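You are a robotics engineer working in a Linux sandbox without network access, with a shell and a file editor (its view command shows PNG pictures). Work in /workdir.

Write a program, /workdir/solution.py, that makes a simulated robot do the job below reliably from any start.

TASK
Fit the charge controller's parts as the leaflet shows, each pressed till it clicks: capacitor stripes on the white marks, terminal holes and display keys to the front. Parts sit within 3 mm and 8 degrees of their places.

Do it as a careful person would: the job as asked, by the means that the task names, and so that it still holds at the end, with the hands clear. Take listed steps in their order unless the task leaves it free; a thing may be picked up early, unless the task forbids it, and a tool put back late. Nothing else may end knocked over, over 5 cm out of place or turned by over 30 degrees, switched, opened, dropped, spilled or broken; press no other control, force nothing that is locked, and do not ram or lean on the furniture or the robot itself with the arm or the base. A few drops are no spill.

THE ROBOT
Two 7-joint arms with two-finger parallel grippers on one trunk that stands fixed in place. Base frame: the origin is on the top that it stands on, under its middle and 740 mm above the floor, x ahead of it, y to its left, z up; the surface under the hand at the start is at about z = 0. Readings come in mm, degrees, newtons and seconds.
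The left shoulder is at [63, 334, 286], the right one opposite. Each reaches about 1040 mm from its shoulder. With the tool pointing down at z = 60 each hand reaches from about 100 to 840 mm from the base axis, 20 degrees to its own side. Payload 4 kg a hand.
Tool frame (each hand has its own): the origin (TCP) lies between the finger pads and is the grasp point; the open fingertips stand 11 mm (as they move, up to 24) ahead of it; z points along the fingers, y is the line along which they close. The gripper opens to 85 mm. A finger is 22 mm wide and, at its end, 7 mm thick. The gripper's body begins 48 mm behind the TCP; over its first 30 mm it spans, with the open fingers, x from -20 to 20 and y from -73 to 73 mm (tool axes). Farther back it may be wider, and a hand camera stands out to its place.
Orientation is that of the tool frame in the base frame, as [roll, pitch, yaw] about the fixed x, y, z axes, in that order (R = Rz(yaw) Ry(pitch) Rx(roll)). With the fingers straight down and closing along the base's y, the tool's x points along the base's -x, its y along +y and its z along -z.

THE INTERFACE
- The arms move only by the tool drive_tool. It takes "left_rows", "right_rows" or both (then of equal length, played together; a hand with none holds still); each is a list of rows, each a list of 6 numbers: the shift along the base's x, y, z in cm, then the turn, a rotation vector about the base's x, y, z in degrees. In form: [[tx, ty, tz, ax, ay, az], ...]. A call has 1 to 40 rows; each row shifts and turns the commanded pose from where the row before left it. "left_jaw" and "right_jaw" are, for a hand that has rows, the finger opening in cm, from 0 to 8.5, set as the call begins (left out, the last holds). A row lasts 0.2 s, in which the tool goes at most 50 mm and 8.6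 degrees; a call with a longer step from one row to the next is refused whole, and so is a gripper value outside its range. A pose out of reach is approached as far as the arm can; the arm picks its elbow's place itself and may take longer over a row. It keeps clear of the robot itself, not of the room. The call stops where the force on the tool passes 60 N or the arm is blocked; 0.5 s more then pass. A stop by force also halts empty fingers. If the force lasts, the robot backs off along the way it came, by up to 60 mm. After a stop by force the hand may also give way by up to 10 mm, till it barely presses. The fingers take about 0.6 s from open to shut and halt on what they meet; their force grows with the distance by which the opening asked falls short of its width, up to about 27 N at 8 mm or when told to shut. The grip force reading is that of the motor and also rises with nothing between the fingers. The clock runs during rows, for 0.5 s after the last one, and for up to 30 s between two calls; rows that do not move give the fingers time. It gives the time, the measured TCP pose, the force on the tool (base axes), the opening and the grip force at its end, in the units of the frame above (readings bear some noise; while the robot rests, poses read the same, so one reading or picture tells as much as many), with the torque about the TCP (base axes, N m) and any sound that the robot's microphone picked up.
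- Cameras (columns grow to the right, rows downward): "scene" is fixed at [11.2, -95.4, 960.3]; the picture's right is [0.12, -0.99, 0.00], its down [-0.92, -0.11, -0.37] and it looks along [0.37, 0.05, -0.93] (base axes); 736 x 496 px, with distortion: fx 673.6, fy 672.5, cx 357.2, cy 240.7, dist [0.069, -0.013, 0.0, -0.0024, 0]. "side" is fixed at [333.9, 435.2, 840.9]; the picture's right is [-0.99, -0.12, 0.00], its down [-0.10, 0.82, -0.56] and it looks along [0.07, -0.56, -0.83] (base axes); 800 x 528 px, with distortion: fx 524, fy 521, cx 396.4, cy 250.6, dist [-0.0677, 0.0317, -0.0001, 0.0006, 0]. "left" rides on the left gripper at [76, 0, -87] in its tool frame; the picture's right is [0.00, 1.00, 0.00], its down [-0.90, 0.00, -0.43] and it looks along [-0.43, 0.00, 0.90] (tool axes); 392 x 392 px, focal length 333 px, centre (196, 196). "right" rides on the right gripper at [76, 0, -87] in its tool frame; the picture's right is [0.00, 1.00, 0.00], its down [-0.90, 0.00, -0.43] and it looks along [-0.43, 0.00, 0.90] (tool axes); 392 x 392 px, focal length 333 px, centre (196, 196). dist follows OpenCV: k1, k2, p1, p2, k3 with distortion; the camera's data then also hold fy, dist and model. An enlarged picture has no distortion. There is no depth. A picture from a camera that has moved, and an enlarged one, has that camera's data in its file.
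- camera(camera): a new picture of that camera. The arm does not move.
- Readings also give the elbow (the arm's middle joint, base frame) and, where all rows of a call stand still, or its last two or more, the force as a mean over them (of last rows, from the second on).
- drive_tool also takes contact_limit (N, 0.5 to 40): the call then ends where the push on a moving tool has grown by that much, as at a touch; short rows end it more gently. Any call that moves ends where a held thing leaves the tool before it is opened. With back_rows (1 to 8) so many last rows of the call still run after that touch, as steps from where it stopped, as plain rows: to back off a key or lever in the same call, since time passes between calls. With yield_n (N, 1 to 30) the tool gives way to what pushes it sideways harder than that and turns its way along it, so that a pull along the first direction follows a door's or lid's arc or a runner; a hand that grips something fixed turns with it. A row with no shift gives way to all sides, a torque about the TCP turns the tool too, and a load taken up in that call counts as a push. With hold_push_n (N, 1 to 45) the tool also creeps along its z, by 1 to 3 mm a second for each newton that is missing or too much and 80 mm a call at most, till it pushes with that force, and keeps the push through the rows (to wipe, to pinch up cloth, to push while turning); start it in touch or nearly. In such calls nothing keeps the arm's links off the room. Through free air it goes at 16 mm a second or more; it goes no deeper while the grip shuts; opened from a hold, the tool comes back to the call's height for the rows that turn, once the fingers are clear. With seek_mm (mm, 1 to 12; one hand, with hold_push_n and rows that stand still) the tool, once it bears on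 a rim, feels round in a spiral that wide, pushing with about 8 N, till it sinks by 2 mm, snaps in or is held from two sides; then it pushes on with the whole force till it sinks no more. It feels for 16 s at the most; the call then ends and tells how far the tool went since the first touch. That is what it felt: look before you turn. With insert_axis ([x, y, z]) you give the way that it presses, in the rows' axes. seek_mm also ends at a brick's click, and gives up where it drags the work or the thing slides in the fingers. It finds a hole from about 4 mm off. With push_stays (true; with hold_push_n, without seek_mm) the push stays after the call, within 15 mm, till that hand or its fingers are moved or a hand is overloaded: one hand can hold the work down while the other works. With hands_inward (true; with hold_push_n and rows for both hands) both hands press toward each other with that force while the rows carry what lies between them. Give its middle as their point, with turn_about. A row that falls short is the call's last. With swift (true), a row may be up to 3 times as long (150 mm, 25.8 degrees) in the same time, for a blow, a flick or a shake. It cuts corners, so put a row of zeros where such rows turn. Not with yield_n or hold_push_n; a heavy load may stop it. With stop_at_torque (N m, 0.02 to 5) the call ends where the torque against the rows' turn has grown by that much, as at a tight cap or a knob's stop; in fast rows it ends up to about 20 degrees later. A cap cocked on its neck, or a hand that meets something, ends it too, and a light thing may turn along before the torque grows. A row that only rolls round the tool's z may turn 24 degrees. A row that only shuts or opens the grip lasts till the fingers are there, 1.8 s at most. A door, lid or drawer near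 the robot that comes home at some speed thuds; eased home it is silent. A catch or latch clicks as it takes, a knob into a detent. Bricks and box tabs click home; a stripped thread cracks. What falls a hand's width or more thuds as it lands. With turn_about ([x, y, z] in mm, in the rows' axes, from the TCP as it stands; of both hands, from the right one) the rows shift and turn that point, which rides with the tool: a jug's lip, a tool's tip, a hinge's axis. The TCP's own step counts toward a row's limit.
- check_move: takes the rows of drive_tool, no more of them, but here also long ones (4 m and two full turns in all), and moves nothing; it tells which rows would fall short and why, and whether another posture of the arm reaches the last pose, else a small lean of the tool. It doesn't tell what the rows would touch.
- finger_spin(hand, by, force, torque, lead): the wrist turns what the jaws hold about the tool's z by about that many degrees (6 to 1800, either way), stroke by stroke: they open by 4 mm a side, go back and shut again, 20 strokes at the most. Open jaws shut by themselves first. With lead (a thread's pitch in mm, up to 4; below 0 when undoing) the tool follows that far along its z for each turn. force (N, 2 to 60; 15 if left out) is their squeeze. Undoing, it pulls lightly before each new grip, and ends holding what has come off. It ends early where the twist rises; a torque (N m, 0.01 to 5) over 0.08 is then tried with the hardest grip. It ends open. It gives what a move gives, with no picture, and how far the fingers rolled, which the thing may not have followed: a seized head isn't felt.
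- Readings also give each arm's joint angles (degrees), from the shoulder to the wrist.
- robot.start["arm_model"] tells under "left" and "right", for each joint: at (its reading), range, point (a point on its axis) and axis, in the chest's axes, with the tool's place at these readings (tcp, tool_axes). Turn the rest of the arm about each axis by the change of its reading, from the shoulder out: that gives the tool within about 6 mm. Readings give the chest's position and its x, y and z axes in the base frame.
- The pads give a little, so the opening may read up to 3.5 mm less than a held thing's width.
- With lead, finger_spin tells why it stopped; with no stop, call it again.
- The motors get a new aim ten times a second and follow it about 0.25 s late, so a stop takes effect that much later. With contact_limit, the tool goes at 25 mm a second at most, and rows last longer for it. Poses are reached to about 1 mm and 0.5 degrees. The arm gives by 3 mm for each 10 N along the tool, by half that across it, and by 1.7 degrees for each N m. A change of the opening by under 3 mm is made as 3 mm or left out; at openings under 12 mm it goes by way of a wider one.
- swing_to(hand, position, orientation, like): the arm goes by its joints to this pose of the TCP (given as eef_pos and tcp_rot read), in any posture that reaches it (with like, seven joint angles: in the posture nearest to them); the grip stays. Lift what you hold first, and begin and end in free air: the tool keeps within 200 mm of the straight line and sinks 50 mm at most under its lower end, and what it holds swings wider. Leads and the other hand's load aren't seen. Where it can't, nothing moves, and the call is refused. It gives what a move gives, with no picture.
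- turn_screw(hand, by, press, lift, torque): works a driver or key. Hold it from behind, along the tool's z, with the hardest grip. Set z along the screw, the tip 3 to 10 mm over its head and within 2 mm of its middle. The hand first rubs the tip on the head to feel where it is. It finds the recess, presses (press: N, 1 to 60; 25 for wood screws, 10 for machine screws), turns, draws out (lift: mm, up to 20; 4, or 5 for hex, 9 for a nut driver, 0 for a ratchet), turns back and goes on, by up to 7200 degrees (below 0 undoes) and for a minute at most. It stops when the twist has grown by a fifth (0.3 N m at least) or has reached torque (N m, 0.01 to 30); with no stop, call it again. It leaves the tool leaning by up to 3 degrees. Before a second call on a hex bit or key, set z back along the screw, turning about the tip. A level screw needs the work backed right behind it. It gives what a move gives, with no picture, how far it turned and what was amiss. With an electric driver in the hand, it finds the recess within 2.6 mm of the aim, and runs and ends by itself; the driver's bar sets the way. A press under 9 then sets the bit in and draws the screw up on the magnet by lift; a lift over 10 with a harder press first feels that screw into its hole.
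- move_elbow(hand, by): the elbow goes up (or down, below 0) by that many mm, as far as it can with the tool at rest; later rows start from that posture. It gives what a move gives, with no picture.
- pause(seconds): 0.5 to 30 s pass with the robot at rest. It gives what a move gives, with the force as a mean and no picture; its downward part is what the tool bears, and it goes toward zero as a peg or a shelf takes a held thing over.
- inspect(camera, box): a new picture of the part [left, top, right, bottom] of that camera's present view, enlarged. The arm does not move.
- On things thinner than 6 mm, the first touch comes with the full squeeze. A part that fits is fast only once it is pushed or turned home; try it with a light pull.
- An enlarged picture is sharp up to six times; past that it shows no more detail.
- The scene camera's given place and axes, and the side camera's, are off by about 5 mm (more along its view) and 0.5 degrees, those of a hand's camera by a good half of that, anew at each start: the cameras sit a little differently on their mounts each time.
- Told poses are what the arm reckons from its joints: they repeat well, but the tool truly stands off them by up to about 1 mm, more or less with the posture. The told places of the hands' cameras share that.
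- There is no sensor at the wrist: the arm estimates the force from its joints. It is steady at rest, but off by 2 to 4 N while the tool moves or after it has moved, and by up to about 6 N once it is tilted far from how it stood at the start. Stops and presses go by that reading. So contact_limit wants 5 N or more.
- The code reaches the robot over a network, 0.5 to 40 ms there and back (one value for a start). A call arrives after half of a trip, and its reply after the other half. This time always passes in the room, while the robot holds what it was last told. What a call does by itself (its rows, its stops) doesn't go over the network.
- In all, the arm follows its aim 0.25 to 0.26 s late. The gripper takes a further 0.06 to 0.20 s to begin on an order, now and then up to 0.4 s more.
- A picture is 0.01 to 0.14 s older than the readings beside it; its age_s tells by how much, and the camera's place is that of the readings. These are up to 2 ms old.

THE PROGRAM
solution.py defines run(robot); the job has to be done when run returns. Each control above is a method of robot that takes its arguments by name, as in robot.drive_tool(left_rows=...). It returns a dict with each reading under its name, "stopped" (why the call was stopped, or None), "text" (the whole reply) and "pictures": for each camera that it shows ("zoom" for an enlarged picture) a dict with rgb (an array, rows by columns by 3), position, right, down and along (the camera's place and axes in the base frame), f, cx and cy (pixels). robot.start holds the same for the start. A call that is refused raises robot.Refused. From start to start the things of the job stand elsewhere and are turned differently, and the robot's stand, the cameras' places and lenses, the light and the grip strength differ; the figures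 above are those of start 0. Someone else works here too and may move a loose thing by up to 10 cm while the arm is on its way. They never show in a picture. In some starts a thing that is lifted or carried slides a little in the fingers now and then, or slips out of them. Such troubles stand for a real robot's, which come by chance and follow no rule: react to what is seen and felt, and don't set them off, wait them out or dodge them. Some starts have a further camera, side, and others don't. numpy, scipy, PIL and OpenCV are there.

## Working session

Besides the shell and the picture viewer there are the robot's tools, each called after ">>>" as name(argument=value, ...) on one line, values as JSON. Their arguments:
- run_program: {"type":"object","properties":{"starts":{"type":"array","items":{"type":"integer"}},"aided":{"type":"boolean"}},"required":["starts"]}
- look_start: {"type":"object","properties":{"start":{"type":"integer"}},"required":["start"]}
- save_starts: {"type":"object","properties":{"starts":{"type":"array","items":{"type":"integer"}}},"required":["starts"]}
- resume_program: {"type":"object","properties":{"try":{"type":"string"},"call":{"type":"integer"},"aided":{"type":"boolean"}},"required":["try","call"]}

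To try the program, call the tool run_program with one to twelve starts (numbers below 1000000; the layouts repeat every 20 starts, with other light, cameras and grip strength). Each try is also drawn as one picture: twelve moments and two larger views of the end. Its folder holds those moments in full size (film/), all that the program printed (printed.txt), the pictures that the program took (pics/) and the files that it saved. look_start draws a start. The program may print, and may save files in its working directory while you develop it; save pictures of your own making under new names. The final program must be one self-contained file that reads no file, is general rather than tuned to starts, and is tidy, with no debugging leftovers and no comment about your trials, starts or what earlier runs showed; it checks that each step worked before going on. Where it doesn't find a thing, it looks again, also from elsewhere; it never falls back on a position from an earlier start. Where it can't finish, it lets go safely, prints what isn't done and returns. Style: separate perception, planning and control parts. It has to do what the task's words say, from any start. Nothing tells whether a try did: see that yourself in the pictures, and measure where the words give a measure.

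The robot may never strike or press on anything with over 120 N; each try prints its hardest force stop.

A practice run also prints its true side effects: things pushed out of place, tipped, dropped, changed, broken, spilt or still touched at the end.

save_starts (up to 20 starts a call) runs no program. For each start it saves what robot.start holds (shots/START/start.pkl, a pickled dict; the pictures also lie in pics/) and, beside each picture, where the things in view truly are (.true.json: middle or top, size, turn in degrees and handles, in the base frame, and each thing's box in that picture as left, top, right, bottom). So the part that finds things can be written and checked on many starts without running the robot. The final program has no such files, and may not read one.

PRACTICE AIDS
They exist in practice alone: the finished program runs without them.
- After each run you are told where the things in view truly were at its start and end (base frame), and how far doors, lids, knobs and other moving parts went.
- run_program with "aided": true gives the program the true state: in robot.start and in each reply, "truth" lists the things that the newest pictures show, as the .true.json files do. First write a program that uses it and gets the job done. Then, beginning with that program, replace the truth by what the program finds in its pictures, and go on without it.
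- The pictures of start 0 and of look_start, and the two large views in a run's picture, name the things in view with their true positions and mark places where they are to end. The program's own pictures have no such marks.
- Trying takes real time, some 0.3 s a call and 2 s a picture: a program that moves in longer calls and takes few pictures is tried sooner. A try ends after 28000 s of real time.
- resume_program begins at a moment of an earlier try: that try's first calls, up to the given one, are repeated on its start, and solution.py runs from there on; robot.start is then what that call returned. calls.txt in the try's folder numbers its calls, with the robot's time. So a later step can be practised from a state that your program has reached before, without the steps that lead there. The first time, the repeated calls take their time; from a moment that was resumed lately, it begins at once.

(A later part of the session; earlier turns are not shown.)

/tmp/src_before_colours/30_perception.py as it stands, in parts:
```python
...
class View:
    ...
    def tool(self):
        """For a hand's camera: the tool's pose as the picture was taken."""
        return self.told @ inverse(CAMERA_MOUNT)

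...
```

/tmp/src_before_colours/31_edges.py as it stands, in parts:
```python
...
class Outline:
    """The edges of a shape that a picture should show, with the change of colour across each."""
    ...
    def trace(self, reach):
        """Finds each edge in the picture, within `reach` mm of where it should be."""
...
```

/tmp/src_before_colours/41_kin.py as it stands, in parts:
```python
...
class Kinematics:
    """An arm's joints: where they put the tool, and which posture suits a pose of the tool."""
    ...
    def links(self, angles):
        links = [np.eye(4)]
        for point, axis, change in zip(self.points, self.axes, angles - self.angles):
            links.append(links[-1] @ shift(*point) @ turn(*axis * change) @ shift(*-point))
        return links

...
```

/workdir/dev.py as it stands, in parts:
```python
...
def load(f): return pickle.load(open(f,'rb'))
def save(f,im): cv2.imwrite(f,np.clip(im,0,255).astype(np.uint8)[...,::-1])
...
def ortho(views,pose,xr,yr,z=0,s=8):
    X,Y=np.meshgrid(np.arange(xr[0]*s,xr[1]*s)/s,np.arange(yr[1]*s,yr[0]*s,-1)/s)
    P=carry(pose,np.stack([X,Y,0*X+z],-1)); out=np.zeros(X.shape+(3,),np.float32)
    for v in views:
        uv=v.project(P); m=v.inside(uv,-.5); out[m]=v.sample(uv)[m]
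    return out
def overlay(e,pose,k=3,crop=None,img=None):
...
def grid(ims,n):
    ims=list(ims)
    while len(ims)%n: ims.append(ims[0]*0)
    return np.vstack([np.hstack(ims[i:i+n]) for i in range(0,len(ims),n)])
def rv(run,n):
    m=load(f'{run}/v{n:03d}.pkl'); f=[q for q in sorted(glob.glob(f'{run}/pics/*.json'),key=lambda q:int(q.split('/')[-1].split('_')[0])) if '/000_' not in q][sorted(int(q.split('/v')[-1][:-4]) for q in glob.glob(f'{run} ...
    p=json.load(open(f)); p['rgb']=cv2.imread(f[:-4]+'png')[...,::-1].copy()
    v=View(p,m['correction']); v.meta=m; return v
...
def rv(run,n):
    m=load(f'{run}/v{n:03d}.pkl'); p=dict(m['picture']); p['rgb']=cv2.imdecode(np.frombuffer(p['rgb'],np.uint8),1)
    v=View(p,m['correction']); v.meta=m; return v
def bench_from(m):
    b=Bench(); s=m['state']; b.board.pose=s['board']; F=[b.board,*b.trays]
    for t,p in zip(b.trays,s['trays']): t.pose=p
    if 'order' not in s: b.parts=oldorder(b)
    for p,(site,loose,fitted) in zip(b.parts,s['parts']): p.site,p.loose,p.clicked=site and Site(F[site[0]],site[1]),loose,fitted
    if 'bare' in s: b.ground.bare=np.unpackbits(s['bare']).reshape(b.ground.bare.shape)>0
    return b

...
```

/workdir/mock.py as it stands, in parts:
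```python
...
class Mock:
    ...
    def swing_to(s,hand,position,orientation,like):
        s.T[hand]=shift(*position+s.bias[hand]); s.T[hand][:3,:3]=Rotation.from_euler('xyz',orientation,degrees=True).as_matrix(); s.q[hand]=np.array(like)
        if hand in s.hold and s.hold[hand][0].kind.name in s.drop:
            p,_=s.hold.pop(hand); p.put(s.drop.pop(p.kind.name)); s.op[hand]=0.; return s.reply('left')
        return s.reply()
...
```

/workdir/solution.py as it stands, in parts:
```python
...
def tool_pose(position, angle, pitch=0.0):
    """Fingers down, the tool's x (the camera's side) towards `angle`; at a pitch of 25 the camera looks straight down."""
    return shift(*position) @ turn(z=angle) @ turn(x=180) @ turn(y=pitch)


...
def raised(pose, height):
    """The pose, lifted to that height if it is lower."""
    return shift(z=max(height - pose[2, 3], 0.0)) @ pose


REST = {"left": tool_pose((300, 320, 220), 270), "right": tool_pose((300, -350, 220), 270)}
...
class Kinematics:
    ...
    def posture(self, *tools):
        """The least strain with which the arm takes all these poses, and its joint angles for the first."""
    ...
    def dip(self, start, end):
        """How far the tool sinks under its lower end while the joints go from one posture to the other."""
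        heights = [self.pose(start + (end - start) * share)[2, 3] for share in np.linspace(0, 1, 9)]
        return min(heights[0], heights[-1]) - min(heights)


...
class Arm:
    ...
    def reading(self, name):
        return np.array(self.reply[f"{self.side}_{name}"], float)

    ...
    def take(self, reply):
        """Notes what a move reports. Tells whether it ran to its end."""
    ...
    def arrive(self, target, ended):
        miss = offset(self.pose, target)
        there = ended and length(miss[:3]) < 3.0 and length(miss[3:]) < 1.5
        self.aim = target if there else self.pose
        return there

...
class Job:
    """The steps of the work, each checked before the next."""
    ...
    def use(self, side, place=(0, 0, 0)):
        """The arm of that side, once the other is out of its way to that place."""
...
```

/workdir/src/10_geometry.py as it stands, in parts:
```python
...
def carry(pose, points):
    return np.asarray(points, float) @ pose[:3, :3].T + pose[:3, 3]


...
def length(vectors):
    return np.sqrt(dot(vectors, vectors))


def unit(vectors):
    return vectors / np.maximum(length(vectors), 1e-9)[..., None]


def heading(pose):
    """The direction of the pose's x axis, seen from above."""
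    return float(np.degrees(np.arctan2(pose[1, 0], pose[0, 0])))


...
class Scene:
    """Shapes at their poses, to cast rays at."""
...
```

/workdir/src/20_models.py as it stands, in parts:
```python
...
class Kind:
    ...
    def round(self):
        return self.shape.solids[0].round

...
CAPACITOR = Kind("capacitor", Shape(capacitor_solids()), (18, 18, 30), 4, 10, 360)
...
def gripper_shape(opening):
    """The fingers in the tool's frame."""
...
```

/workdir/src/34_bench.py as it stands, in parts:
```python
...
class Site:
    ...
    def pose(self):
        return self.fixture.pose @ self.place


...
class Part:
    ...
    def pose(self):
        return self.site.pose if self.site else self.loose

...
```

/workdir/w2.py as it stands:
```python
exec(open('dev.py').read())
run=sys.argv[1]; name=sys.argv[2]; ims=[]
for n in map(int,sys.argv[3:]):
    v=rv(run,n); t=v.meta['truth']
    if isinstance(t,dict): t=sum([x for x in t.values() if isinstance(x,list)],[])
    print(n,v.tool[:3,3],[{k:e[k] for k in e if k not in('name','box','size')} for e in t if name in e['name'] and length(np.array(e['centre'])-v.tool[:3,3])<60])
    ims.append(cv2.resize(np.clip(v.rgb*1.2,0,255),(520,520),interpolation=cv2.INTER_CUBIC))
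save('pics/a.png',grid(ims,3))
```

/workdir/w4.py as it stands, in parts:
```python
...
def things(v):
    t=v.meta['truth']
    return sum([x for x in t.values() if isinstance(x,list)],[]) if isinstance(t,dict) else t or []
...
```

```bash
cd /workdir && sed -n '/#590 /,/#660 /p' runs/017_start57/log.txt | grep -E '^(touch|rim|TROUBLE|close|push|laid|plan)|#(59[0-9]|60[0-7]|6[45][0-9]) [0-9]' | cut -c1-190 | head -70; python3 w2.py runs/017_start57 capac 591 594 601 602 607 608 | cut -c1-200
```

```text
   #590 1048.9 r [208.1, -15.7, 126.3] [-179.8, 25.0, 70.1] F[1.5, -1.4, 1.5] op 30.0/0.1 E-104.9 {'right_jaw': 3.046233466758654}  
   #592 1052.7 r [196.3, -43.8, 63.8] [-179.8, 25.0, 70.1] F[1.5, -2.3, 2.0] op 30.0/0.0 E-85.1 {'contact_limit': 15}  
   #593 1055.0 r [196.3, -43.7, 28.8] [-179.8, 25.0, 70.1] F[2.0, -1.0, 1.7] op 30.0/0.0 E-64.1 {'contact_limit': 8}  
   #595 1056.4 r [196.3, -43.6, 28.9] [-179.8, 24.9, 70.1] F[2.0, -0.3, 0.9] op 17.5/33.0 E-64.1 {'right_jaw': 0.0}  
   #596 1057.3 r [196.2, -43.7, 37.0] [-179.8, 24.9, 70.1] F[1.8, -0.8, 0.2] op 17.5/33.0 E-68.9   
   #597 1058.6 r [196.9, -43.4, 127.1] [-179.8, 24.9, 70.1] F[1.9, -1.8, 0.8] op 17.5/32.7 E-123.2   
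   #598 1062.5 r [357.4, 25.3, 141.6] [141.4, -9.4, 31.1] F[0.1, -1.3, 0.9] op 17.5/32.5 E-55.0 SWING to [357.4  25.2 141.8] like [ 71.  48.  -1.  89.  37.  70. -66.] got [ 71.  44.  -1.  88
   #599 1066.8 r [455.7, 178.1, 126.0] [-179.8, -64.5, -12.8] F[-4.1, -0.1, 0.3] op 17.5/33.2 E28.1 SWING to [455.2 177.9 126.8] like [  78.   62.   -0.   75.   71.   72. -134.] got [  78.  
   #600 1068.1 r [455.3, 177.5, 50.0] [-179.7, -64.5, -12.8] F[-1.5, -0.2, 0.4] op 17.5/32.4 E54.0   
close left tray [-0.43  2.36 -0.26 -0.    0.   -0.02] 0.46
   #603 1069.6 r [456.1, 177.2, 42.2] [-179.9, -65.4, -10.3] F[-2.1, -0.5, -0.4] op 17.5/32.4 E55.9   
   #604 1071.3 r [456.7, 178.0, 39.2] [-179.9, -65.4, -10.4] F[-2.8, 1.0, -0.2] op 17.5/32.8 E57.1 {'contact_limit': 6} stopped in row 5 (right hand): the force on the tool changed by as muc
touch [ 0.5  -0.21  3.32  0.02  0.08 -0.23]
   #605 1072.6 r [456.8, 178.2, 38.9] [-179.5, -66.0, -10.8] F[-5.4, -2.2, 10.4] op 17.5/32.6 E59.0 {'hold_push_n': 10}  
rim 3.23
   #606 1074.1 r [456.4, 176.5, 42.2] [-179.6, -64.7, -10.1] F[-1.1, -0.2, -0.3] op 17.5/33.0 E54.0   
close left tray [ 0.04  0.13  0.1   0.    0.   -0.03] 0.47
touch [ 0.3  -0.37  3.43 -0.11 -0.02 -0.22]
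rim 3.40
rim 3.33
close left tray [-0.02 -0.09 -0.06 -0.    0.   -0.03] 0.52
touch [-0.21  0.37  3.42 -0.47  0.18  0.03]
rim 3.33
close left tray [-0.25 -0.03  0.2   0.    0.   -0.01] 0.48
touch [ 0.32 -1.25  3.3  -0.06  0.18  0.16]
rim 3.30
close left tray [ 0.09 -0.13 -0.02 -0.    0.   -0.02] 0.48
touch [-0.06  0.26  3.25  0.12  0.06 -0.04]
rim 3.25
close left tray [-0.09 -0.13  0.05 -0.    0.   -0.  ] 0.49
touch [ 1.45 -0.03  3.24 -0.08  0.05  0.25]
rim 3.21
close left tray [-0.34 -0.35  0.44  0.   -0.   -0.  ] 0.49
   #640 1105.0 r [456.3, 177.3, 41.8] [179.7, -65.3, -10.3] F[-0.4, -1.7, 1.5] op 17.5/33.2 E57.0   
   #641 1106.8 r [456.2, 177.8, 38.8] [-180.0, -65.7, -10.7] F[-1.9, -1.5, -0.5] op 17.5/33.2 E59.0 {'contact_limit': 6} stopped in row 5 (right hand): the force on the tool changed by as mu
touch [-0.51 -0.38  2.52 -0.25  0.17 -0.53]
   #642 1108.1 r [456.5, 178.1, 38.7] [-179.3, -65.9, -11.1] F[-2.2, -1.8, 7.6] op 17.5/32.9 E59.0 {'hold_push_n': 8}  
push 8 2.49 False
   #643 1110.0 r [456.3, 178.2, 38.7] [-179.3, -65.9, -11.0] F[-1.6, -0.5, -1.0] op 22.4/0.1 E59.2 {'right_jaw': 2.25}  
   #644 1111.1 r [455.9, 177.3, 57.5] [-179.3, -65.3, -11.0] F[-2.3, -0.4, -0.4] op 22.4/0.0 E52.9   
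   #645 1114.9 r [455.8, 177.0, 127.3] [-179.3, -65.3, -11.1] F[-2.1, -2.0, -0.1] op 22.4/0.0 E28.0   
   #646 1117.2 r [492.0, -156.2, 195.4] [173.7, -36.1, -44.1] F[0.1, 4.7, 2.6] op 42.9/0.1 E-177.9 SWING to [ 476.8 -222.4  187.9] like [  38.   29.    2.  103.   36.   62. -111.] got [  46.
TROUBLE the arm was stopped on its way
   #647 1121.3 r [461.3, -182.1, 211.0] [177.9, -29.5, -50.1] F[-1.2, 4.6, 1.8] op 49.8/12.4 E-225.2 SWING to [ 300.7 -349.9  221.3] like [ -3.  -3.  -0. 127.   0.  56. -87.] got [  41.   23
TROUBLE the arm was stopped on its way
   #648 1122.4 l [300.9, 321.2, 220.3] [180.0, 0.0, -90.1] F[-0.6, -0.8, 0.1] op 85.1/0.1 E339.9 SWING to [300.6 321.2 220.5] like [  4.  -3.   0. 127.  -0.  56.  86.] got [ 12.  -3.  10. 12
   #649 1123.7 r [435.6, -196.5, 228.8] [179.7, -25.5, -52.9] F[-1.9, 4.6, 2.8] op 42.2/7.6 E-257.1 SWING to [ 300.7 -349.9  221.3] like [ -3.  -3.  -0. 127.   0.  56. -87.] got [  39.   17.
591 [207.37 -15.62 124.55] []
594 [195.32 -43.72  26.89] [{'centre': [194.0, -53.0, 9.0], 'yaw': 160.0, 'tilt': 90, 'foot_top_z': [-2.0, 20.0]}]
601 [454.67 177.75  48.8 ] [{'centre': [476.0, 172.0, 40.0], 'yaw': 90.0, 'tilt': 1, 'foot_top_z': [22.0, 57.0]}]
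602 [454.67 177.74  48.8 ] [{'centre': [476.0, 172.0, 40.0], 'yaw': 90.0, 'tilt': 1, 'foot_top_z': [22.0, 57.0]}]
607 [456.01 176.43  41.08] [{'centre': [477.0, 172.0, 32.0], 'yaw': 93.0, 'tilt': 0, 'foot_top_z': [15.0, 49.0]}]
608 [456.01 176.43  41.08] [{'centre': [477.0, 172.0, 32.0], 'yaw': 93.0, 'tilt': 0, 'foot_top_z': [15.0, 49.0]}]
```

```bash
cd /workdir && cat > w5.py <<'E'
exec(open('dev.py').read())
run='runs/017_start57'; ims=[]
for n in (601,602,607):
    v=rv(run,n); b=bench_from(v.meta); tr=b.trays[0]
    th=b.things()+[(gripper_shape(v.meta['opening']),v.tool)]
    H=v.tool@v.meta['held'] if n!=601 else None
    im=overlay(Outline(v,tr.shape,tr.pose,Scene(th)).trace(.5),tr.pose,k=2)
    if H is not None: im=overlay(Outline(v,CAPACITOR.shape,H,Scene(th+[(CAPACITOR.shape,H)])).trace(.5),H,k=2,img=im)
    ims.append(cv2.resize(im,(600,600))); print(tr.pose[:3,3],heading(tr.pose))
save('pics/a.png',grid(ims,3))
E
python3 w5.py
```

```text
[417.26 172.3   11.99] -88.31311649424259
[419.6  172.79  11.73] -88.32854193570738
[419.6  172.79  11.73] -88.32854193570738
```

View /workdir/pics/a.png

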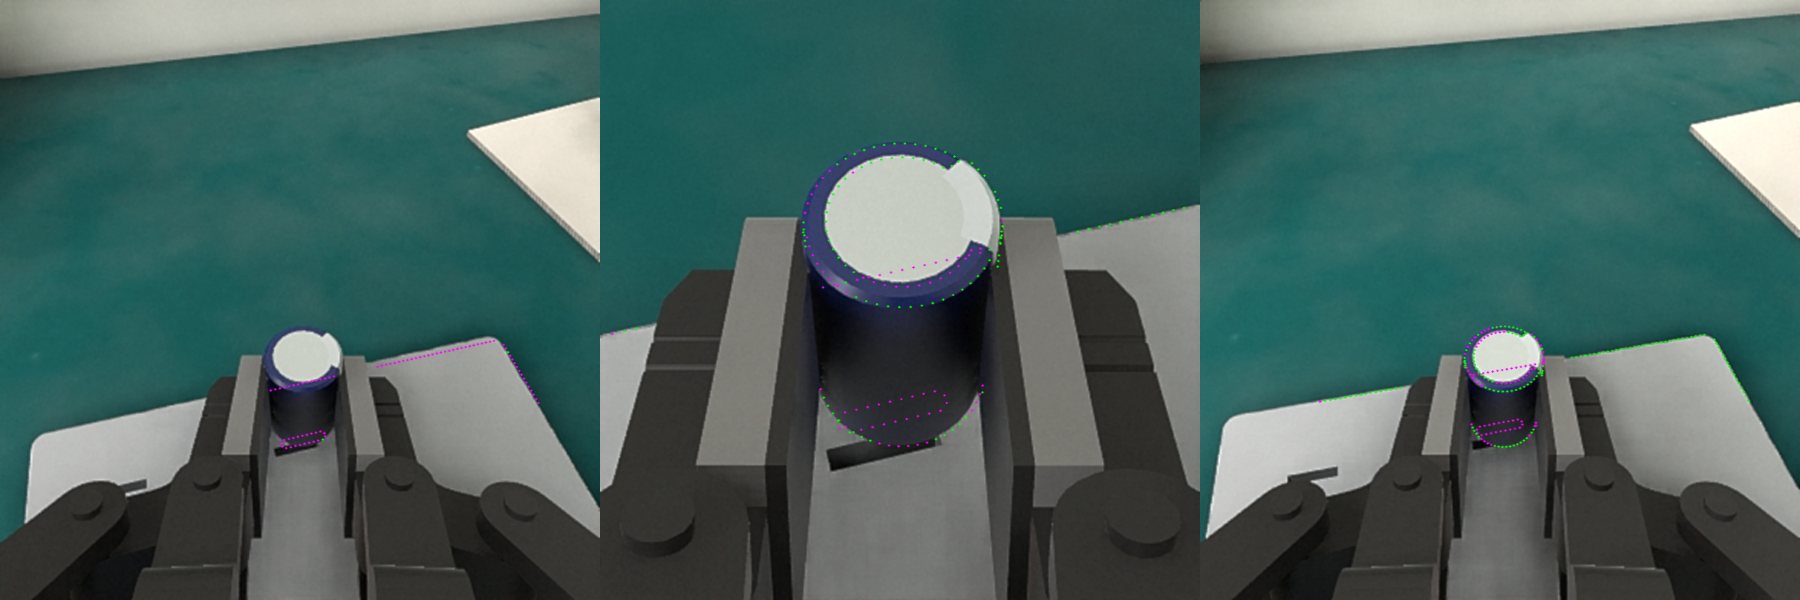

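```bash
cd /workdir && cat > w6.py <<'E'
exec(open('dev.py').read())
import re
ims=[]
for run,k in (('runs/017_start57',0),('runs/017_start57',1)):
    L=open(run+'/log.txt').read().split('\n')
    ns=[int(L[i-1].split()[0][1:]) for i,l in enumerate(L) if l.startswith('fixture '+('left','right')[k])]
    n=ns[1]; v=rv(run,n); later=min(int(f[-7:-4]) for f in glob.glob(run+'/v*.pkl') if int(f[-7:-4])>n); b=bench_from(rv(run,later).meta); tr=b.trays[k]
    print(n,tr.pose[:3,3],[l for l in L if l.startswith('fixture '+('left','right')[k])][:3])
    im=np.ascontiguousarray(ortho([v],tr.pose,(-90,90),(-90,90),s=4).astype(np.uint8))
    for s in tr.shape.solids:
        x,y=s.pose[:2,3]; a,c=s.half[:2]; cv2.rectangle(im,(int((x-a+90)*4),int((90-y-c)*4)),(int((x+a+90)*4),int((90-y+c)*4)),(255,0,0),1)
    ims.append(im)
save('pics/a.png',grid(ims,2))
E
python3 w6.py
```

```text
477 [417.21 172.27  11.99] ['fixture left tray [  9.33 -10.82  -0.    -0.     0.     0.33] 0.64', 'fixture left tray [ 0.11 -0.22 -0.    0.   -0.   -0.13] 0.60', 'fixture left tray [ 0.17  0.15 -0.01  0.   -0.   -0.04] 0.60']
471 [ 261.52 -306.16   11.99] ['fixture right tray [  2.3  -13.29  -0.06   0.01   0.01   0.64] 0.79', 'fixture right tray [ 0.22  0.24  0.05 -0.01 -0.01  0.08] 0.54', 'fixture right tray [ 0.02  0.08 -0.    0.   -0.    0.03] 0.55']
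```

View /workdir/pics/a.png

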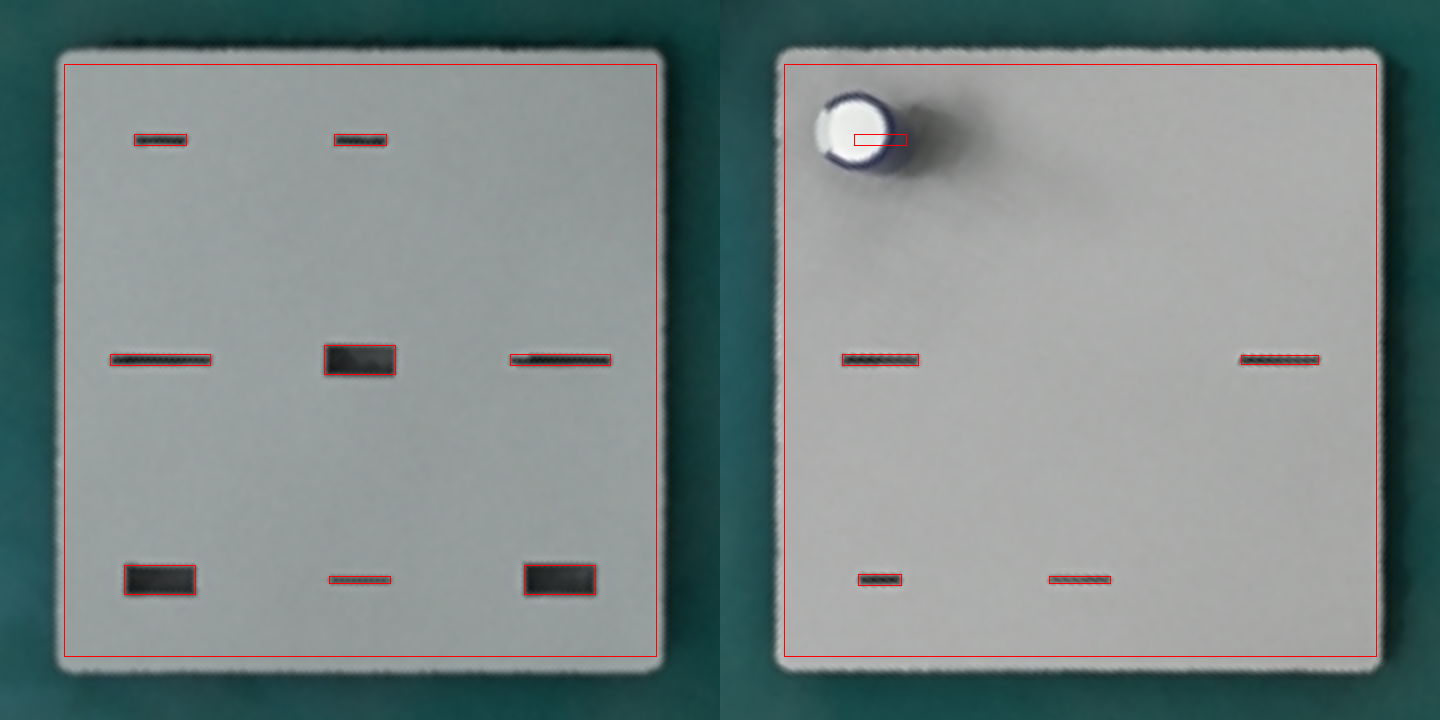

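```bash
cd /workdir && cat > exp5.py <<'E'

import pickle,collections
def note(*a): pass
def run(robot):
    rng=np.random.default_rng(int(robot.start['pictures']['scene']['position'][0]*100)%1000+1000); job=Job(robot); D=[]
    for side in REST:
        arm=job.use(side); K=arm.kinematics; n=0
        while n<130:
            T=tool_pose((rng.uniform(130,400),rng.uniform(-250,150),160),rng.uniform(0,360),rng.choice([-30,-20,0,20,50,60,70,70]))
            strain,goal=K.posture(T)
            if strain>60: continue
            n+=1
            for it in range(8):
                now=arm.reading('joint angles'); done=False
                for share in (1,.5,.25):
                    st=now+share*(goal-now); P=T if share==1 else raised(K.pose(st),160)
                    if K.dip(now,st)>15: continue
                    try:
                        r=robot.swing_to(hand=side,position=(P[:3,3]-arm.bias).tolist(),orientation=Rotation.from_matrix(P[:3,:3]).as_euler('xyz',degrees=True).tolist(),like=st.tolist())
                        arm.arrive(P,arm.take(r)); D.append((side,now,st,P,share,strain,None,arm.reading('joint angles'),r['stopped'])); done=True; break
                    except robot.Refused as e: D.append((side,now,st,P,share,strain,str(e),None,None))
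                if not done or share==1: break
    pickle.dump((D,robot.start['arm_model'],robot.start['chest position']),open('swings.pkl','wb'))
    print(collections.Counter(''.join(c for c in str(d[6]) if not c.isdigit())[:260] for d in D),sum(bool(d[8]) for d in D))
E
cat src/*.py exp5.py > solution.py
```

```text
(no output)
```

>>> run_program(starts=[52,54], aided=true)

```text
start 52: the program ran to its end; ended at 2124 s after 623 calls; force stops 0; side effects: none; picture: runs/018_start52/film.png
truly, at the start (base frame, mm): red fuse middle [344.0, -292.0, 15.0], turned -120.0 degrees; yellow fuse middle [347.0, 190.0, 15.0], turned -75.0 degrees; buzzer middle [369.0, -249.0, 15.0], turned -120.0 degrees; display module middle [367.0, -363.0, 14.0], turned -120.0 degrees; green terminal block middle [361.0, 142.0, 15.0], turned 105.0 degrees; grey terminal block middle [401.0, 205.0, 15.0], turned -75.0 degrees; blue terminal block middle [334.0, 238.0, 15.0], turned -75.0 degrees; menu knob middle [319.0, -335.0, 20.0], turned -120.0 degrees; relay middle [387.0, 253.0, 21.0], turned -75.0 degrees; relay middle [414.0, 156.0, 21.0], turned 105.0 degrees; ring choke middle [416.0, -276.0, 24.0], turned -120.0 degrees; heat sink middle [439.0, -347.0, 25.0], turned -120.0 degrees; heat sink middle [415.0, -390.0, 25.0], turned -120.0 degrees; capacitor middle [440.0, 267.0, 25.0], turned -75.0 degrees; capacitor middle [454.0, 219.0, 25.0], turned 105.0 degrees; capacitor middle [464.0, -303.0, 25.0], turned -120.0 degrees
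truly, at the end (base frame, mm): red fuse middle [344.0, -292.0, 15.0], turned -120.0 degrees; yellow fuse middle [347.0, 190.0, 15.0], turned -75.0 degrees; buzzer middle [369.0, -249.0, 15.0], turned -120.0 degrees; display module middle [367.0, -363.0, 14.0], turned -120.0 degrees; green terminal block middle [361.0, 142.0, 15.0], turned 105.0 degrees; grey terminal block middle [401.0, 205.0, 15.0], turned -75.0 degrees; blue terminal block middle [334.0, 238.0, 15.0], turned -75.0 degrees; menu knob middle [319.0, -335.0, 20.0], turned -120.0 degrees; relay middle [387.0, 253.0, 21.0], turned -75.0 degrees; relay middle [414.0, 156.0, 21.0], turned 105.0 degrees; ring choke middle [416.0, -276.0, 24.0], turned -120.0 degrees; heat sink middle [439.0, -347.0, 25.0], turned -120.0 degrees; heat sink middle [415.0, -390.0, 25.0], turned -120.0 degrees; capacitor middle [440.0, 267.0, 25.0], turned -75.0 degrees; capacitor middle [454.0, 219.0, 25.0], turned 105.0 degrees; capacitor middle [464.0, -303.0, 25.0], turned -120.0 degrees
Counter({'None': 484, 'it found no way there; nothing moved': 137}) 0

start 54: the program ran to its end; ended at 2036 s after 649 calls; force stops 0; side effects: none; picture: runs/018_start54/film.png
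truly, at the start (base frame, mm): red fuse middle [244.0, -304.0, 15.0], turned -88.0 degrees; yellow fuse middle [246.0, 169.0, 15.0], turned -54.0 degrees; buzzer middle [243.0, -254.0, 15.0], turned -88.0 degrees; display module middle [301.0, -352.0, 14.0], turned -88.0 degrees; green terminal block middle [275.0, 128.0, 15.0], turned 126.0 degrees; grey terminal block middle [290.0, 201.0, 15.0], turned -54.0 degrees; blue terminal block middle [216.0, 209.0, 15.0], turned -54.0 degrees; menu knob middle [246.0, -354.0, 20.0], turned -88.0 degrees; relay middle [261.0, 241.0, 21.0], turned -54.0 degrees; relay middle [320.0, 160.0, 21.0], turned 126.0 degrees; ring choke middle [297.0, -252.0, 24.0], turned -88.0 degrees; heat sink middle [354.0, -300.0, 25.0], turned -88.0 degrees; heat sink middle [356.0, -350.0, 25.0], turned -88.0 degrees; capacitor middle [305.0, 274.0, 25.0], turned -54.0 degrees; capacitor middle [335.0, 233.0, 25.0], turned 126.0 degrees; capacitor middle [352.0, -250.0, 25.0], turned -88.0 degrees
truly, at the end (base frame, mm): red fuse middle [244.0, -304.0, 15.0], turned -88.0 degrees; yellow fuse middle [246.0, 169.0, 15.0], turned -54.0 degrees; buzzer middle [243.0, -254.0, 15.0], turned -88.0 degrees; display module middle [301.0, -352.0, 14.0], turned -88.0 degrees; green terminal block middle [275.0, 128.0, 15.0], turned 126.0 degrees; grey terminal block middle [290.0, 201.0, 15.0], turned -54.0 degrees; blue terminal block middle [216.0, 209.0, 15.0], turned -54.0 degrees; menu knob middle [246.0, -354.0, 20.0], turned -88.0 degrees; relay middle [261.0, 241.0, 21.0], turned -54.0 degrees; relay middle [320.0, 160.0, 21.0], turned 126.0 degrees; ring choke middle [297.0, -252.0, 24.0], turned -88.0 degrees; heat sink middle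 [354.0, -300.0, 25.0], turned -88.0 degrees; heat sink middle [356.0, -350.0, 25.0], turned -88.0 degrees; capacitor middle [305.0, 274.0, 25.0], turned -54.0 degrees; capacitor middle [335.0, 233.0, 25.0], turned 126.0 degrees; capacitor middle [352.0, -250.0, 25.0], turned -88.0 degrees
Counter({'None': 460, 'it found no way there; nothing moved': 186}) 0
```

```bash
cd /workdir && cat > w7.py <<'E'
exec(open('dev.py').read())
import matplotlib; matplotlib.use('Agg'); import matplotlib.pyplot as plt
E
python3 -c "import matplotlib" 2>&1; cat > w7.py <<'E'
exec(open('dev.py').read())
R=[]
for s in (52,54):
    D,am,ch=load(f'runs/018_start{s}/swings.pkl'); K={k:Kinematics(am[k],np.array(ch)) for k in am}
    R+=[(K[d[0]],*d) for d in D]
print(K['left'].ranges.tolist(),K['left'].upper,K['left'].fore,K['left'].hand)
def feat(k,now,st):
    P=np.array([k.pose(now+(st-now)*s)[:3,3] for s in np.linspace(0,1,13)]); w=unit(P[-1]-P[0]); dev=length((P-P[0])-np.outer((P-P[0])@w,w)).max()
    L=k.links(st); el=carry(L[3],k.points[3]); wr=carry(L[5],k.points[5])
    return dev,np.abs(st-now),el,wr
for lo,hi in ((0,30),(30,60),(60,90),(90,120),(120,150),(150,180),(180,210),(210,400)):
    a=[r for r in R if lo<=np.abs(r[3]-r[2]).max()<hi]; print('maxjoint',lo,hi,len(a),sum(r[7] is not None for r in a))
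for lo,hi in ((0,30),(30,60),(60,90),(90,120),(120,150),(150,180),(180,210),(210,400)):
    a=[r for r in R if lo<=feat(r[0],r[2],r[3])[0]<hi]; print('dev',lo,hi,len(a),sum(r[7] is not None for r in a))
seen=set()
for r in R:
    if r[7] and np.abs(r[3]-r[2]).max()<70:
        key=tuple(np.round(r[3]/12))
        if key in seen: continue
        seen.add(key); dev,dq,el,wr=feat(r[0],r[2],r[3]); print(r[1][0],r[5],np.round(r[3]).astype(int),np.round(dq).astype(int),'el',el.round(),'wr',wr.round(),'tcp',r[4][:3,3].round(),round(r[6]))
E
python3 w7.py | cut -c1-200 | head -70
```

```text
Traceback (most recent call last):
  File "<string>", line 1, in <module>
    import matplotlib
ModuleNotFoundError: No module named 'matplotlib'
[[-175.0, 175.0], [-126.0, 126.0], [-175.0, 175.0], [2.0, 145.0], [-175.0, 175.0], [-117.0, 117.0], [-175.0, 175.0]] 420.8021538983322 314.4480691196483 309.5000950680958
maxjoint 0 30 380 192
maxjoint 30 60 390 70
maxjoint 60 90 197 30
maxjoint 90 120 73 11
maxjoint 120 150 136 12
maxjoint 150 180 51 2
maxjoint 180 210 19 4
maxjoint 210 400 21 2
dev 0 30 1137 296
dev 30 60 93 12
dev 60 90 18 6
dev 90 120 11 3
dev 120 150 2 1
dev 150 180 1 0
dev 180 210 2 2
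dev 210 400 3 3
l 1 [ 70  55   0  48 -12  92 143] [11 10  3 18 27 15 34] el [183.   6. 524.] wr [ 282. -283.  451.] tcp [ 192. -223.  160.] 1
l 0.5 [ 92  40  -2 103 -48  11  82] [24  3  2 28 40 69 68] el [ 56.  60. 609.] wr [  33. -130.  359.] tcp [ -24. -281.  160.] 1
l 0.25 [ 80  41  -3  88 -28  45 116] [12  1  1 14 20 35 34] el [114.  57. 602.] wr [ 135. -184.  401.] tcp [  31. -241.  160.] 1
l 1 [ 74  46   0  64   0  70 -42] [ 6  3  5  6  0  1 47] el [151.  40. 577.] wr [ 229. -245.  470.] tcp [ 230. -239.  160.] 0
l 1 [ 102   41    0  114   80   61 -152] [ 7 13  1  7 42  6 56] el [  6.  57. 601.] wr [-28. -68. 315.] tcp [ 230. -138.  160.] 2
l 1 [86 47  0 65 11 84 31] [53 24  1 52 33 20 59] el [ 85.  22. 571.] wr [  98. -268.  451.] tcp [ 152. -171.  160.] 0
l 0.5 [84 47 -2 66 12 84 30] [2 0 2 0 1 0 2] el [ 95.  24. 573.] wr [ 108. -265.  452.] tcp [ 157. -173.  160.] 0
l 1 [ 105   54    0   93   72   78 -147] [ 8  6  2  4 13  3 38] el [-22.  -2. 531.] wr [ -71. -164.  266.] tcp [ 219. -191.  160.] 2
l 0.5 [ 103   53    1   94   69   77 -137] [ 2  2  1  1  3  1 10] el [ -9.   2. 540.] wr [ -49. -166.  277.] tcp [ 238. -175.  161.] 2
l 0.25 [ 102   52    1   94   67   76 -132] [1 1 0 0 2 0 5] el [ -2.   4. 544.] wr [ -38. -167.  283.] tcp [ 247. -164.  162.] 2
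l 1 [84 59  0 45 26 92 57] [11 22  4 37 11 23 24] el [102. -27. 504.] wr [ 127. -332.  428.] tcp [ 254. -236.  160.] 0
l 0.5 [82 56 -2 49 25 89 54] [2 3 1 4 1 2 3] el [112. -16. 519.] wr [ 140. -318.  435.] tcp [ 255. -230.  161.] 0
l 0.25 [81 55 -2 51 25 88 52] [1 1 1 2 0 1 2] el [117. -10. 527.] wr [ 146. -310.  438.] tcp [ 256. -225.  162.] 0
l 1 [  99   65    0   52   43  105 -136] [12 19  0 17 30 17 11] el [  4. -48. 461.] wr [ -46. -322.  315.] tcp [ 183. -177.  160.] 2
l 0.5 [  93   56    0   61   28   97 -131] [ 6  9  0  8 15  8  5] el [ 45. -19. 521.] wr [  23. -298.  378.] tcp [ 176. -150.  160.] 2
l 0.25 [  90   51    0   65   20   93 -128] [3 5 0 4 8 4 3] el [ 63.   1. 548.] wr [  55. -280.  408.] tcp [ 164. -138.  160.] 2
l 0.5 [  94   63   16   52   22   96 -121] [ 7 16 15 17  9  8  4] el [ 37. -44. 477.] wr [  75. -329.  351.] tcp [ 237. -173.  160.] 3
l 0.25 [  91   55    8   61   17   92 -123] [3 8 8 8 4 4 2] el [ 59. -14. 528.] wr [  86. -297.  394.] tcp [ 198. -152.  160.] 3
l 1 [ 108   56    0   87   75   76 -143] [17 16  5  4 26 12 47] el [-42.  -5. 519.] wr [-104. -180.  266.] tcp [ 179. -243.  160.] 2
l 0.5 [ 104   52   -1   88   68   73 -130] [ 4  4  1  1  7  3 12] el [-14.   7. 545.] wr [ -72. -186.  303.] tcp [ 199. -224.  160.] 2
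l 0.25 [ 102   50   -1   89   64   72 -124] [2 2 0 0 3 2 6] el [ -1.  14. 557.] wr [ -56. -187.  322.] tcp [ 206. -213.  160.] 2
l 1 [86 56  0 51 19 96 38] [20  9  5 16  7 31  1] el [ 91. -18. 520.] wr [ 106. -319.  428.] tcp [ 198. -188.  160.] 0
l 1 [ 111   70   32   59   18  107 -133] [ 9 18  1 12  6 25 42] el [-79. -42. 424.] wr [ -35. -307.  260.] tcp [168. -91. 160.] 3
l 0.5 [ 107   62   31   65   15   94 -112] [ 5  9  1  6  3 12 21] el [-42. -27. 483.] wr [  28. -293.  329.] tcp [ 209. -113.  160.] 3
l 0.25 [ 105   57   31   68   13   88 -101] [ 2  4  0  3  2  6 11] el [-23. -15. 511.] wr [  58. -280.  361.] tcp [ 227. -121.  160.] 3
l 1 [  93   54    0   80   35   97 -151] [ 6  3  3  0  3  1 41] el [ 49. -11. 532.] wr [  32. -238.  315.] tcp [219. -39. 160.] 2
l 0.5 [  90   53   -1   79   33   97 -131] [ 3  1  1  0  2  1 20] el [ 66.  -5. 540.] wr [  52. -237.  328.] tcp [221. -40. 160.] 2
l 0.25 [  89   52   -2   79   33   96 -121] [ 1  1  1  0  1  0 10] el [ 74.  -2. 544.] wr [  63. -237.  335.] tcp [223. -38. 160.] 2
r 0.5 [ -28  -34 -117  124   10   61 -104] [13 11 19  7  7  5 38] el [-160. -228.  630.] wr [-55. -24. 416.] tcp [ 135. -127.  195.] 5
r 0.25 [ -22  -29 -108  120    7   64  -85] [ 7  6  9  4  3  3 19] el [-138. -267.  652.] wr [-45. -26. 471.] tcp [ 119. -102.  220.] 5
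r 1 [ -50  -61 -126  138   32   34 -143] [59 47 64 25  7 13 18] el [-192.  -56.  483.] wr [ 26. -57. 257.] tcp [ 300. -192.  160.] 7
r 1 [101  46   0 130 -89 -70   5] [36 28 29  2 28 26 33] el [  7. -33. 579.] wr [ -4. -10. 266.] tcp [280.  53. 160.] 1
r 0.5 [ 97  42  -4 130 -86 -66   1] [5 4 3 0 3 3 4] el [ 33. -51. 600.] wr [  7. -11. 289.] tcp [275.  72. 160.] 1
r 1 [100  38   0 127 -82 -57  17] [19 17  8  0 46 55 23] el [ 20. -75. 618.] wr [ -1.   5. 315.] tcp [238. 121. 160.] 1
r 0.5 [ 67  55   1  66  25  96 -51] [14  2  1 17 20  8 59] el [200. -15. 527.] wr [305. 233. 363.] tcp [355.  21. 160.] 0
r 0.25 [ 74  54   2  75  35  92 -80] [ 7  1  1  9 10  4 29] el [159.  -4. 533.] wr [228. 230. 335.] tcp [351.  15. 160.] 0
r 1 [ 104   57   18   77   19   98 -146] [ 6 28  9 60 62 61  8] el [-19.  14. 516.] wr [ 14. 250. 311.] tcp [175.  28. 160.] 2
r 0.5 [ 105   49   20   92   34   83 -148] [ 2  7  2 15 15 15  2] el [-20. -19. 557.] wr [ 31. 189. 326.] tcp [255.  29. 184.] 2
r 0.5 [ 105   51   20   88   31   87 -148] [ 1  5  2 11 11 11  1] el [-21. -11. 548.] wr [ 27. 205. 323.] tcp [237.  30. 178.] 2
r 1 [ 119   55   38  118    9   75 -146] [ 9 14 11  0  6  2 55] el [-99. -24. 527.] wr [ 41.  65. 259.] tcp [ 179. -201.  160.] 3
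r 0.5 [ 114   47   33  118   13   74 -118] [ 5  7  5  0  3  1 27] el [-61. -42. 568.] wr [ 49.  66. 294.] tcp [ 182. -177.  160.] 3
r 0.5 [ 115   49   34  118   12   75 -125] [ 4  6  4  0  3  0 20] el [-69. -37. 559.] wr [ 47.  66. 286.] tcp [ 181. -181.  160.] 3
r 0.5 [ 74  57   1  64  35  94 -35] [ 6  3  1 21 18  9 69] el [163.   7. 516.] wr [237. 267. 357.] tcp [366.  76. 160.] 0
r 0.5 [ 72  57   0  59  31  96 -18] [ 4  3  0 15 14  6 52] el [175.   5. 514.] wr [257. 275. 377.] tcp [361.  89. 160.] 0
r 0.25 [ 74  56   0  66  38  93 -44] [ 2  1  0  8  7  3 26] el [160.   4. 521.] wr [228. 261. 353.] tcp [369.  69. 160.] 0
r 1 [ 108   56    0   88   43   96 -155] [26 25  2 18 23 24 39] el [-44.   4. 520.] wr [-108.  177.  266.] tcp [155.  46. 160.] 2
r 0.5 [ 105   53    1   90   40   93 -150] [3 3 1 2 3 3 5] el [-23.  -5. 540.] wr [-74. 177. 289.] tcp [169.  34. 161.] 2
r 0.5 [  86   57    0   80   26  104 -115] [ 9  3  0  2 11  0 39] el [ 90.  21. 517.] wr [ 97. 236. 288.] tcp [213. -20. 160.] 2
r 1 [  95   60    0   78   37  104 -154] [13  5  1  4 17  0 59] el [ 32.  33. 497.] wr [  6. 244. 266.] tcp [209.  30. 160.] 2
r 0.5 [  91   58    1   79   31  104 -132] [ 5  2  1  2  7  0 22] el [ 61.  26. 510.] wr [ 58. 240. 280.] tcp [214.   1. 160.] 2
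r 1 [ 116   61   54  129   51   31 -149] [33  7 15 18 50 56  1] el [-94.   8. 484.] wr [124.  -1. 257.] tcp [ 387. -133.  160.] 5
r 0.5 [ 108   60   50  125   38   45 -149] [ 8  2  4  4 13 14  0] el [-43.  21. 494.] wr [162.  13. 256.] tcp [ 380. -186.  164.] 5
l 1 [ 105   54   19   99   20   90 -155] [14 13  4  2 10  4 57] el [-25.  -1. 531.] wr [  30. -155.  263.] tcp [186.  98. 160.] 2Exception ignored on flushing sys.stdout:
BrokenPipeError: [Errno 32] Broken pipe
```

```bash
cd /workdir && cat > w8.py <<'E'
exec(open('w7.py').read().split("for lo,hi")[0])
rows=[]
for r in R:
    k=r[0]; q=r[3] if r[7] else r[8]; sg=np.sign(k.shoulder[1]); dev,dq,el,wr=feat(k,r[2],q)
    if r[7] and dq.max()>40: continue
    rows.append((r[7] is None,el*(1,sg,1),wr*(1,sg,1),q,r[4][:3,3]*(1,sg,1)))
for name,i in (('wrist',2),('elbow',1)):
    print(name,'rows x, columns y'); print('     '+''.join(f'{y:7d}' for y in range(-350,400,50)))
    for x in range(-150,450,50):
        print(f'{x:5d}'+''.join((lambda a:f'{sum(a):4d}/{len(a)-sum(a):<2d}' if a else '       ')([r[0] for r in rows if x<=r[i][0]<x+50 and y<=r[i][1]<y+50]) for y in range(-350,400,50)))
ok=lambda k,q:(lambda f:f[3][0]>100 and f[3][1]*np.sign(k.shoulder[1])>-130 or f[3][1]*np.sign(k.shoulder[1])>200)(feat(k,q,q+1))
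G=[r for r in R if ok(r[0],r[2]) and ok(r[0],r[3])]
print(len(G),sum(r[7] is not None for r in G))
for r in [r for r in G if r[7]][:25]:
    dev,dq,el,wr=feat(r[0],r[2],r[3]); print(r[1][0],r[5],np.round(r[2]).astype(int),np.round(r[3]).astype(int),'dev',round(dev),'wr',wr.round())
E
python3 w8.py | cut -c1-200
```

```text
[[-175.0, 175.0], [-126.0, 126.0], [-175.0, 175.0], [2.0, 145.0], [-175.0, 175.0], [-117.0, 117.0], [-175.0, 175.0]] 420.8021538983322 314.4480691196483 309.5000950680958
wrist rows x, columns y
        -350   -300   -250   -200   -150   -100    -50      0     50    100    150    200    250    300    350
 -150                        0/8           0/2           0/1    1/2                                           
 -100                 1/2    0/6    1/9    0/7    0/1    0/4    3/0                                           
  -50   0/1           2/0    3/4    3/8    8/5    0/13   4/11                                                 
    0          0/5    1/1   15/12   7/1    7/3   11/5    8/4    6/6    3/0                                    
   50   0/3    3/20   4/10   5/0    6/0   12/8    5/1    4/0    7/0                                           
  100   0/10   6/10  10/2    6/1   14/6    9/0   12/1    9/1    5/0    2/0                                    
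  150   2/0    4/0   14/0   10/0   14/0   15/0   19/3   10/0    5/0    7/0                                    
  200          5/1   12/5   13/0   13/0   16/0   11/0   12/0   13/0    4/0    4/0    4/0                      
  250          5/6    8/0    8/0   14/0   13/0   23/0   20/0   11/0   13/0    6/0    5/0    2/0    1/0        
  300          1/9    2/5   13/0   12/0   15/0   16/0   17/0   17/0   13/0    8/0    5/0    7/0    2/0    1/0 
  350                 2/1   17/1   11/0   22/0   14/0   17/0   12/0    9/0   10/0    9/0    4/0    2/0    1/0 
  400                        1/0    6/0    8/0   10/0   13/0    5/0    2/0    4/0    4/0    3/0    1/0    1/0 
elbow rows x, columns y
        -350   -300   -250   -200   -150   -100    -50      0     50    100    150    200    250    300    350
 -150                                                    0/1    0/2    0/1           1/0    1/1    1/0        
 -100                                             0/1    0/10   1/6    2/3                                    
  -50                                             1/15  10/35   9/18   6/1                                3/0 
    0                                             4/7   19/9   27/17   7/0    5/0    1/0    1/0    1/0        
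   50                                            10/30  14/10  18/0   22/1   16/0   12/0   13/0   11/0        
  100                                            14/10  28/3   33/1   38/0   33/0   35/0   24/0   11/0        
  150                                             3/3   29/16  27/0   33/0   25/0   28/0   12/0   13/0    1/0 
  200                                                    6/7   31/2   27/0   32/0   23/0   17/0    7/0    1/0 
  250                                                    1/0    8/1   28/0   20/0   14/0    8/0    6/0    3/0 
  300                                                           4/0   12/0    6/0   12/0    6/0    2/0        
  350                                                                  2/0   13/0    5/0    3/0    3/0    4/0 
  400                                                                                4/0    4/0    3/0    1/0 
528 7
r 1 [  83   55   38  112    0   87 -148] [ 116   61   54  129   51   31 -149] dev 72 wr [124.  -1. 257.]
r 1 [ 100   58   46  121   25   59 -148] [ 116   61   54  129   51   31 -149] dev 19 wr [124.  -1. 257.]
r 0.5 [ 100   58   46  121   25   59 -148] [ 108   60   50  125   38   45 -149] dev 5 wr [162.  13. 256.]
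r 0.25 [ 100   58   46  121   25   59 -148] [ 104   59   48  123   32   52 -149] dev 1 wr [182.  18. 257.]
r 0.5 [  2  35  -3 114 -49  66 148] [ 49  48 -28 122  -3  84 148] dev 100 wr [190.   8. 285.]
r 0.25 [ 41  47 -28 122  -8  81 147] [ 54  50 -34 124   5  86 147] dev 7 wr [130.  17. 281.]
r 0.25 [ 41  47 -28 122  -8  81 147] [ 59  44 -21 124 -28  46 113] dev 11 wr [160.  11. 294.]
```

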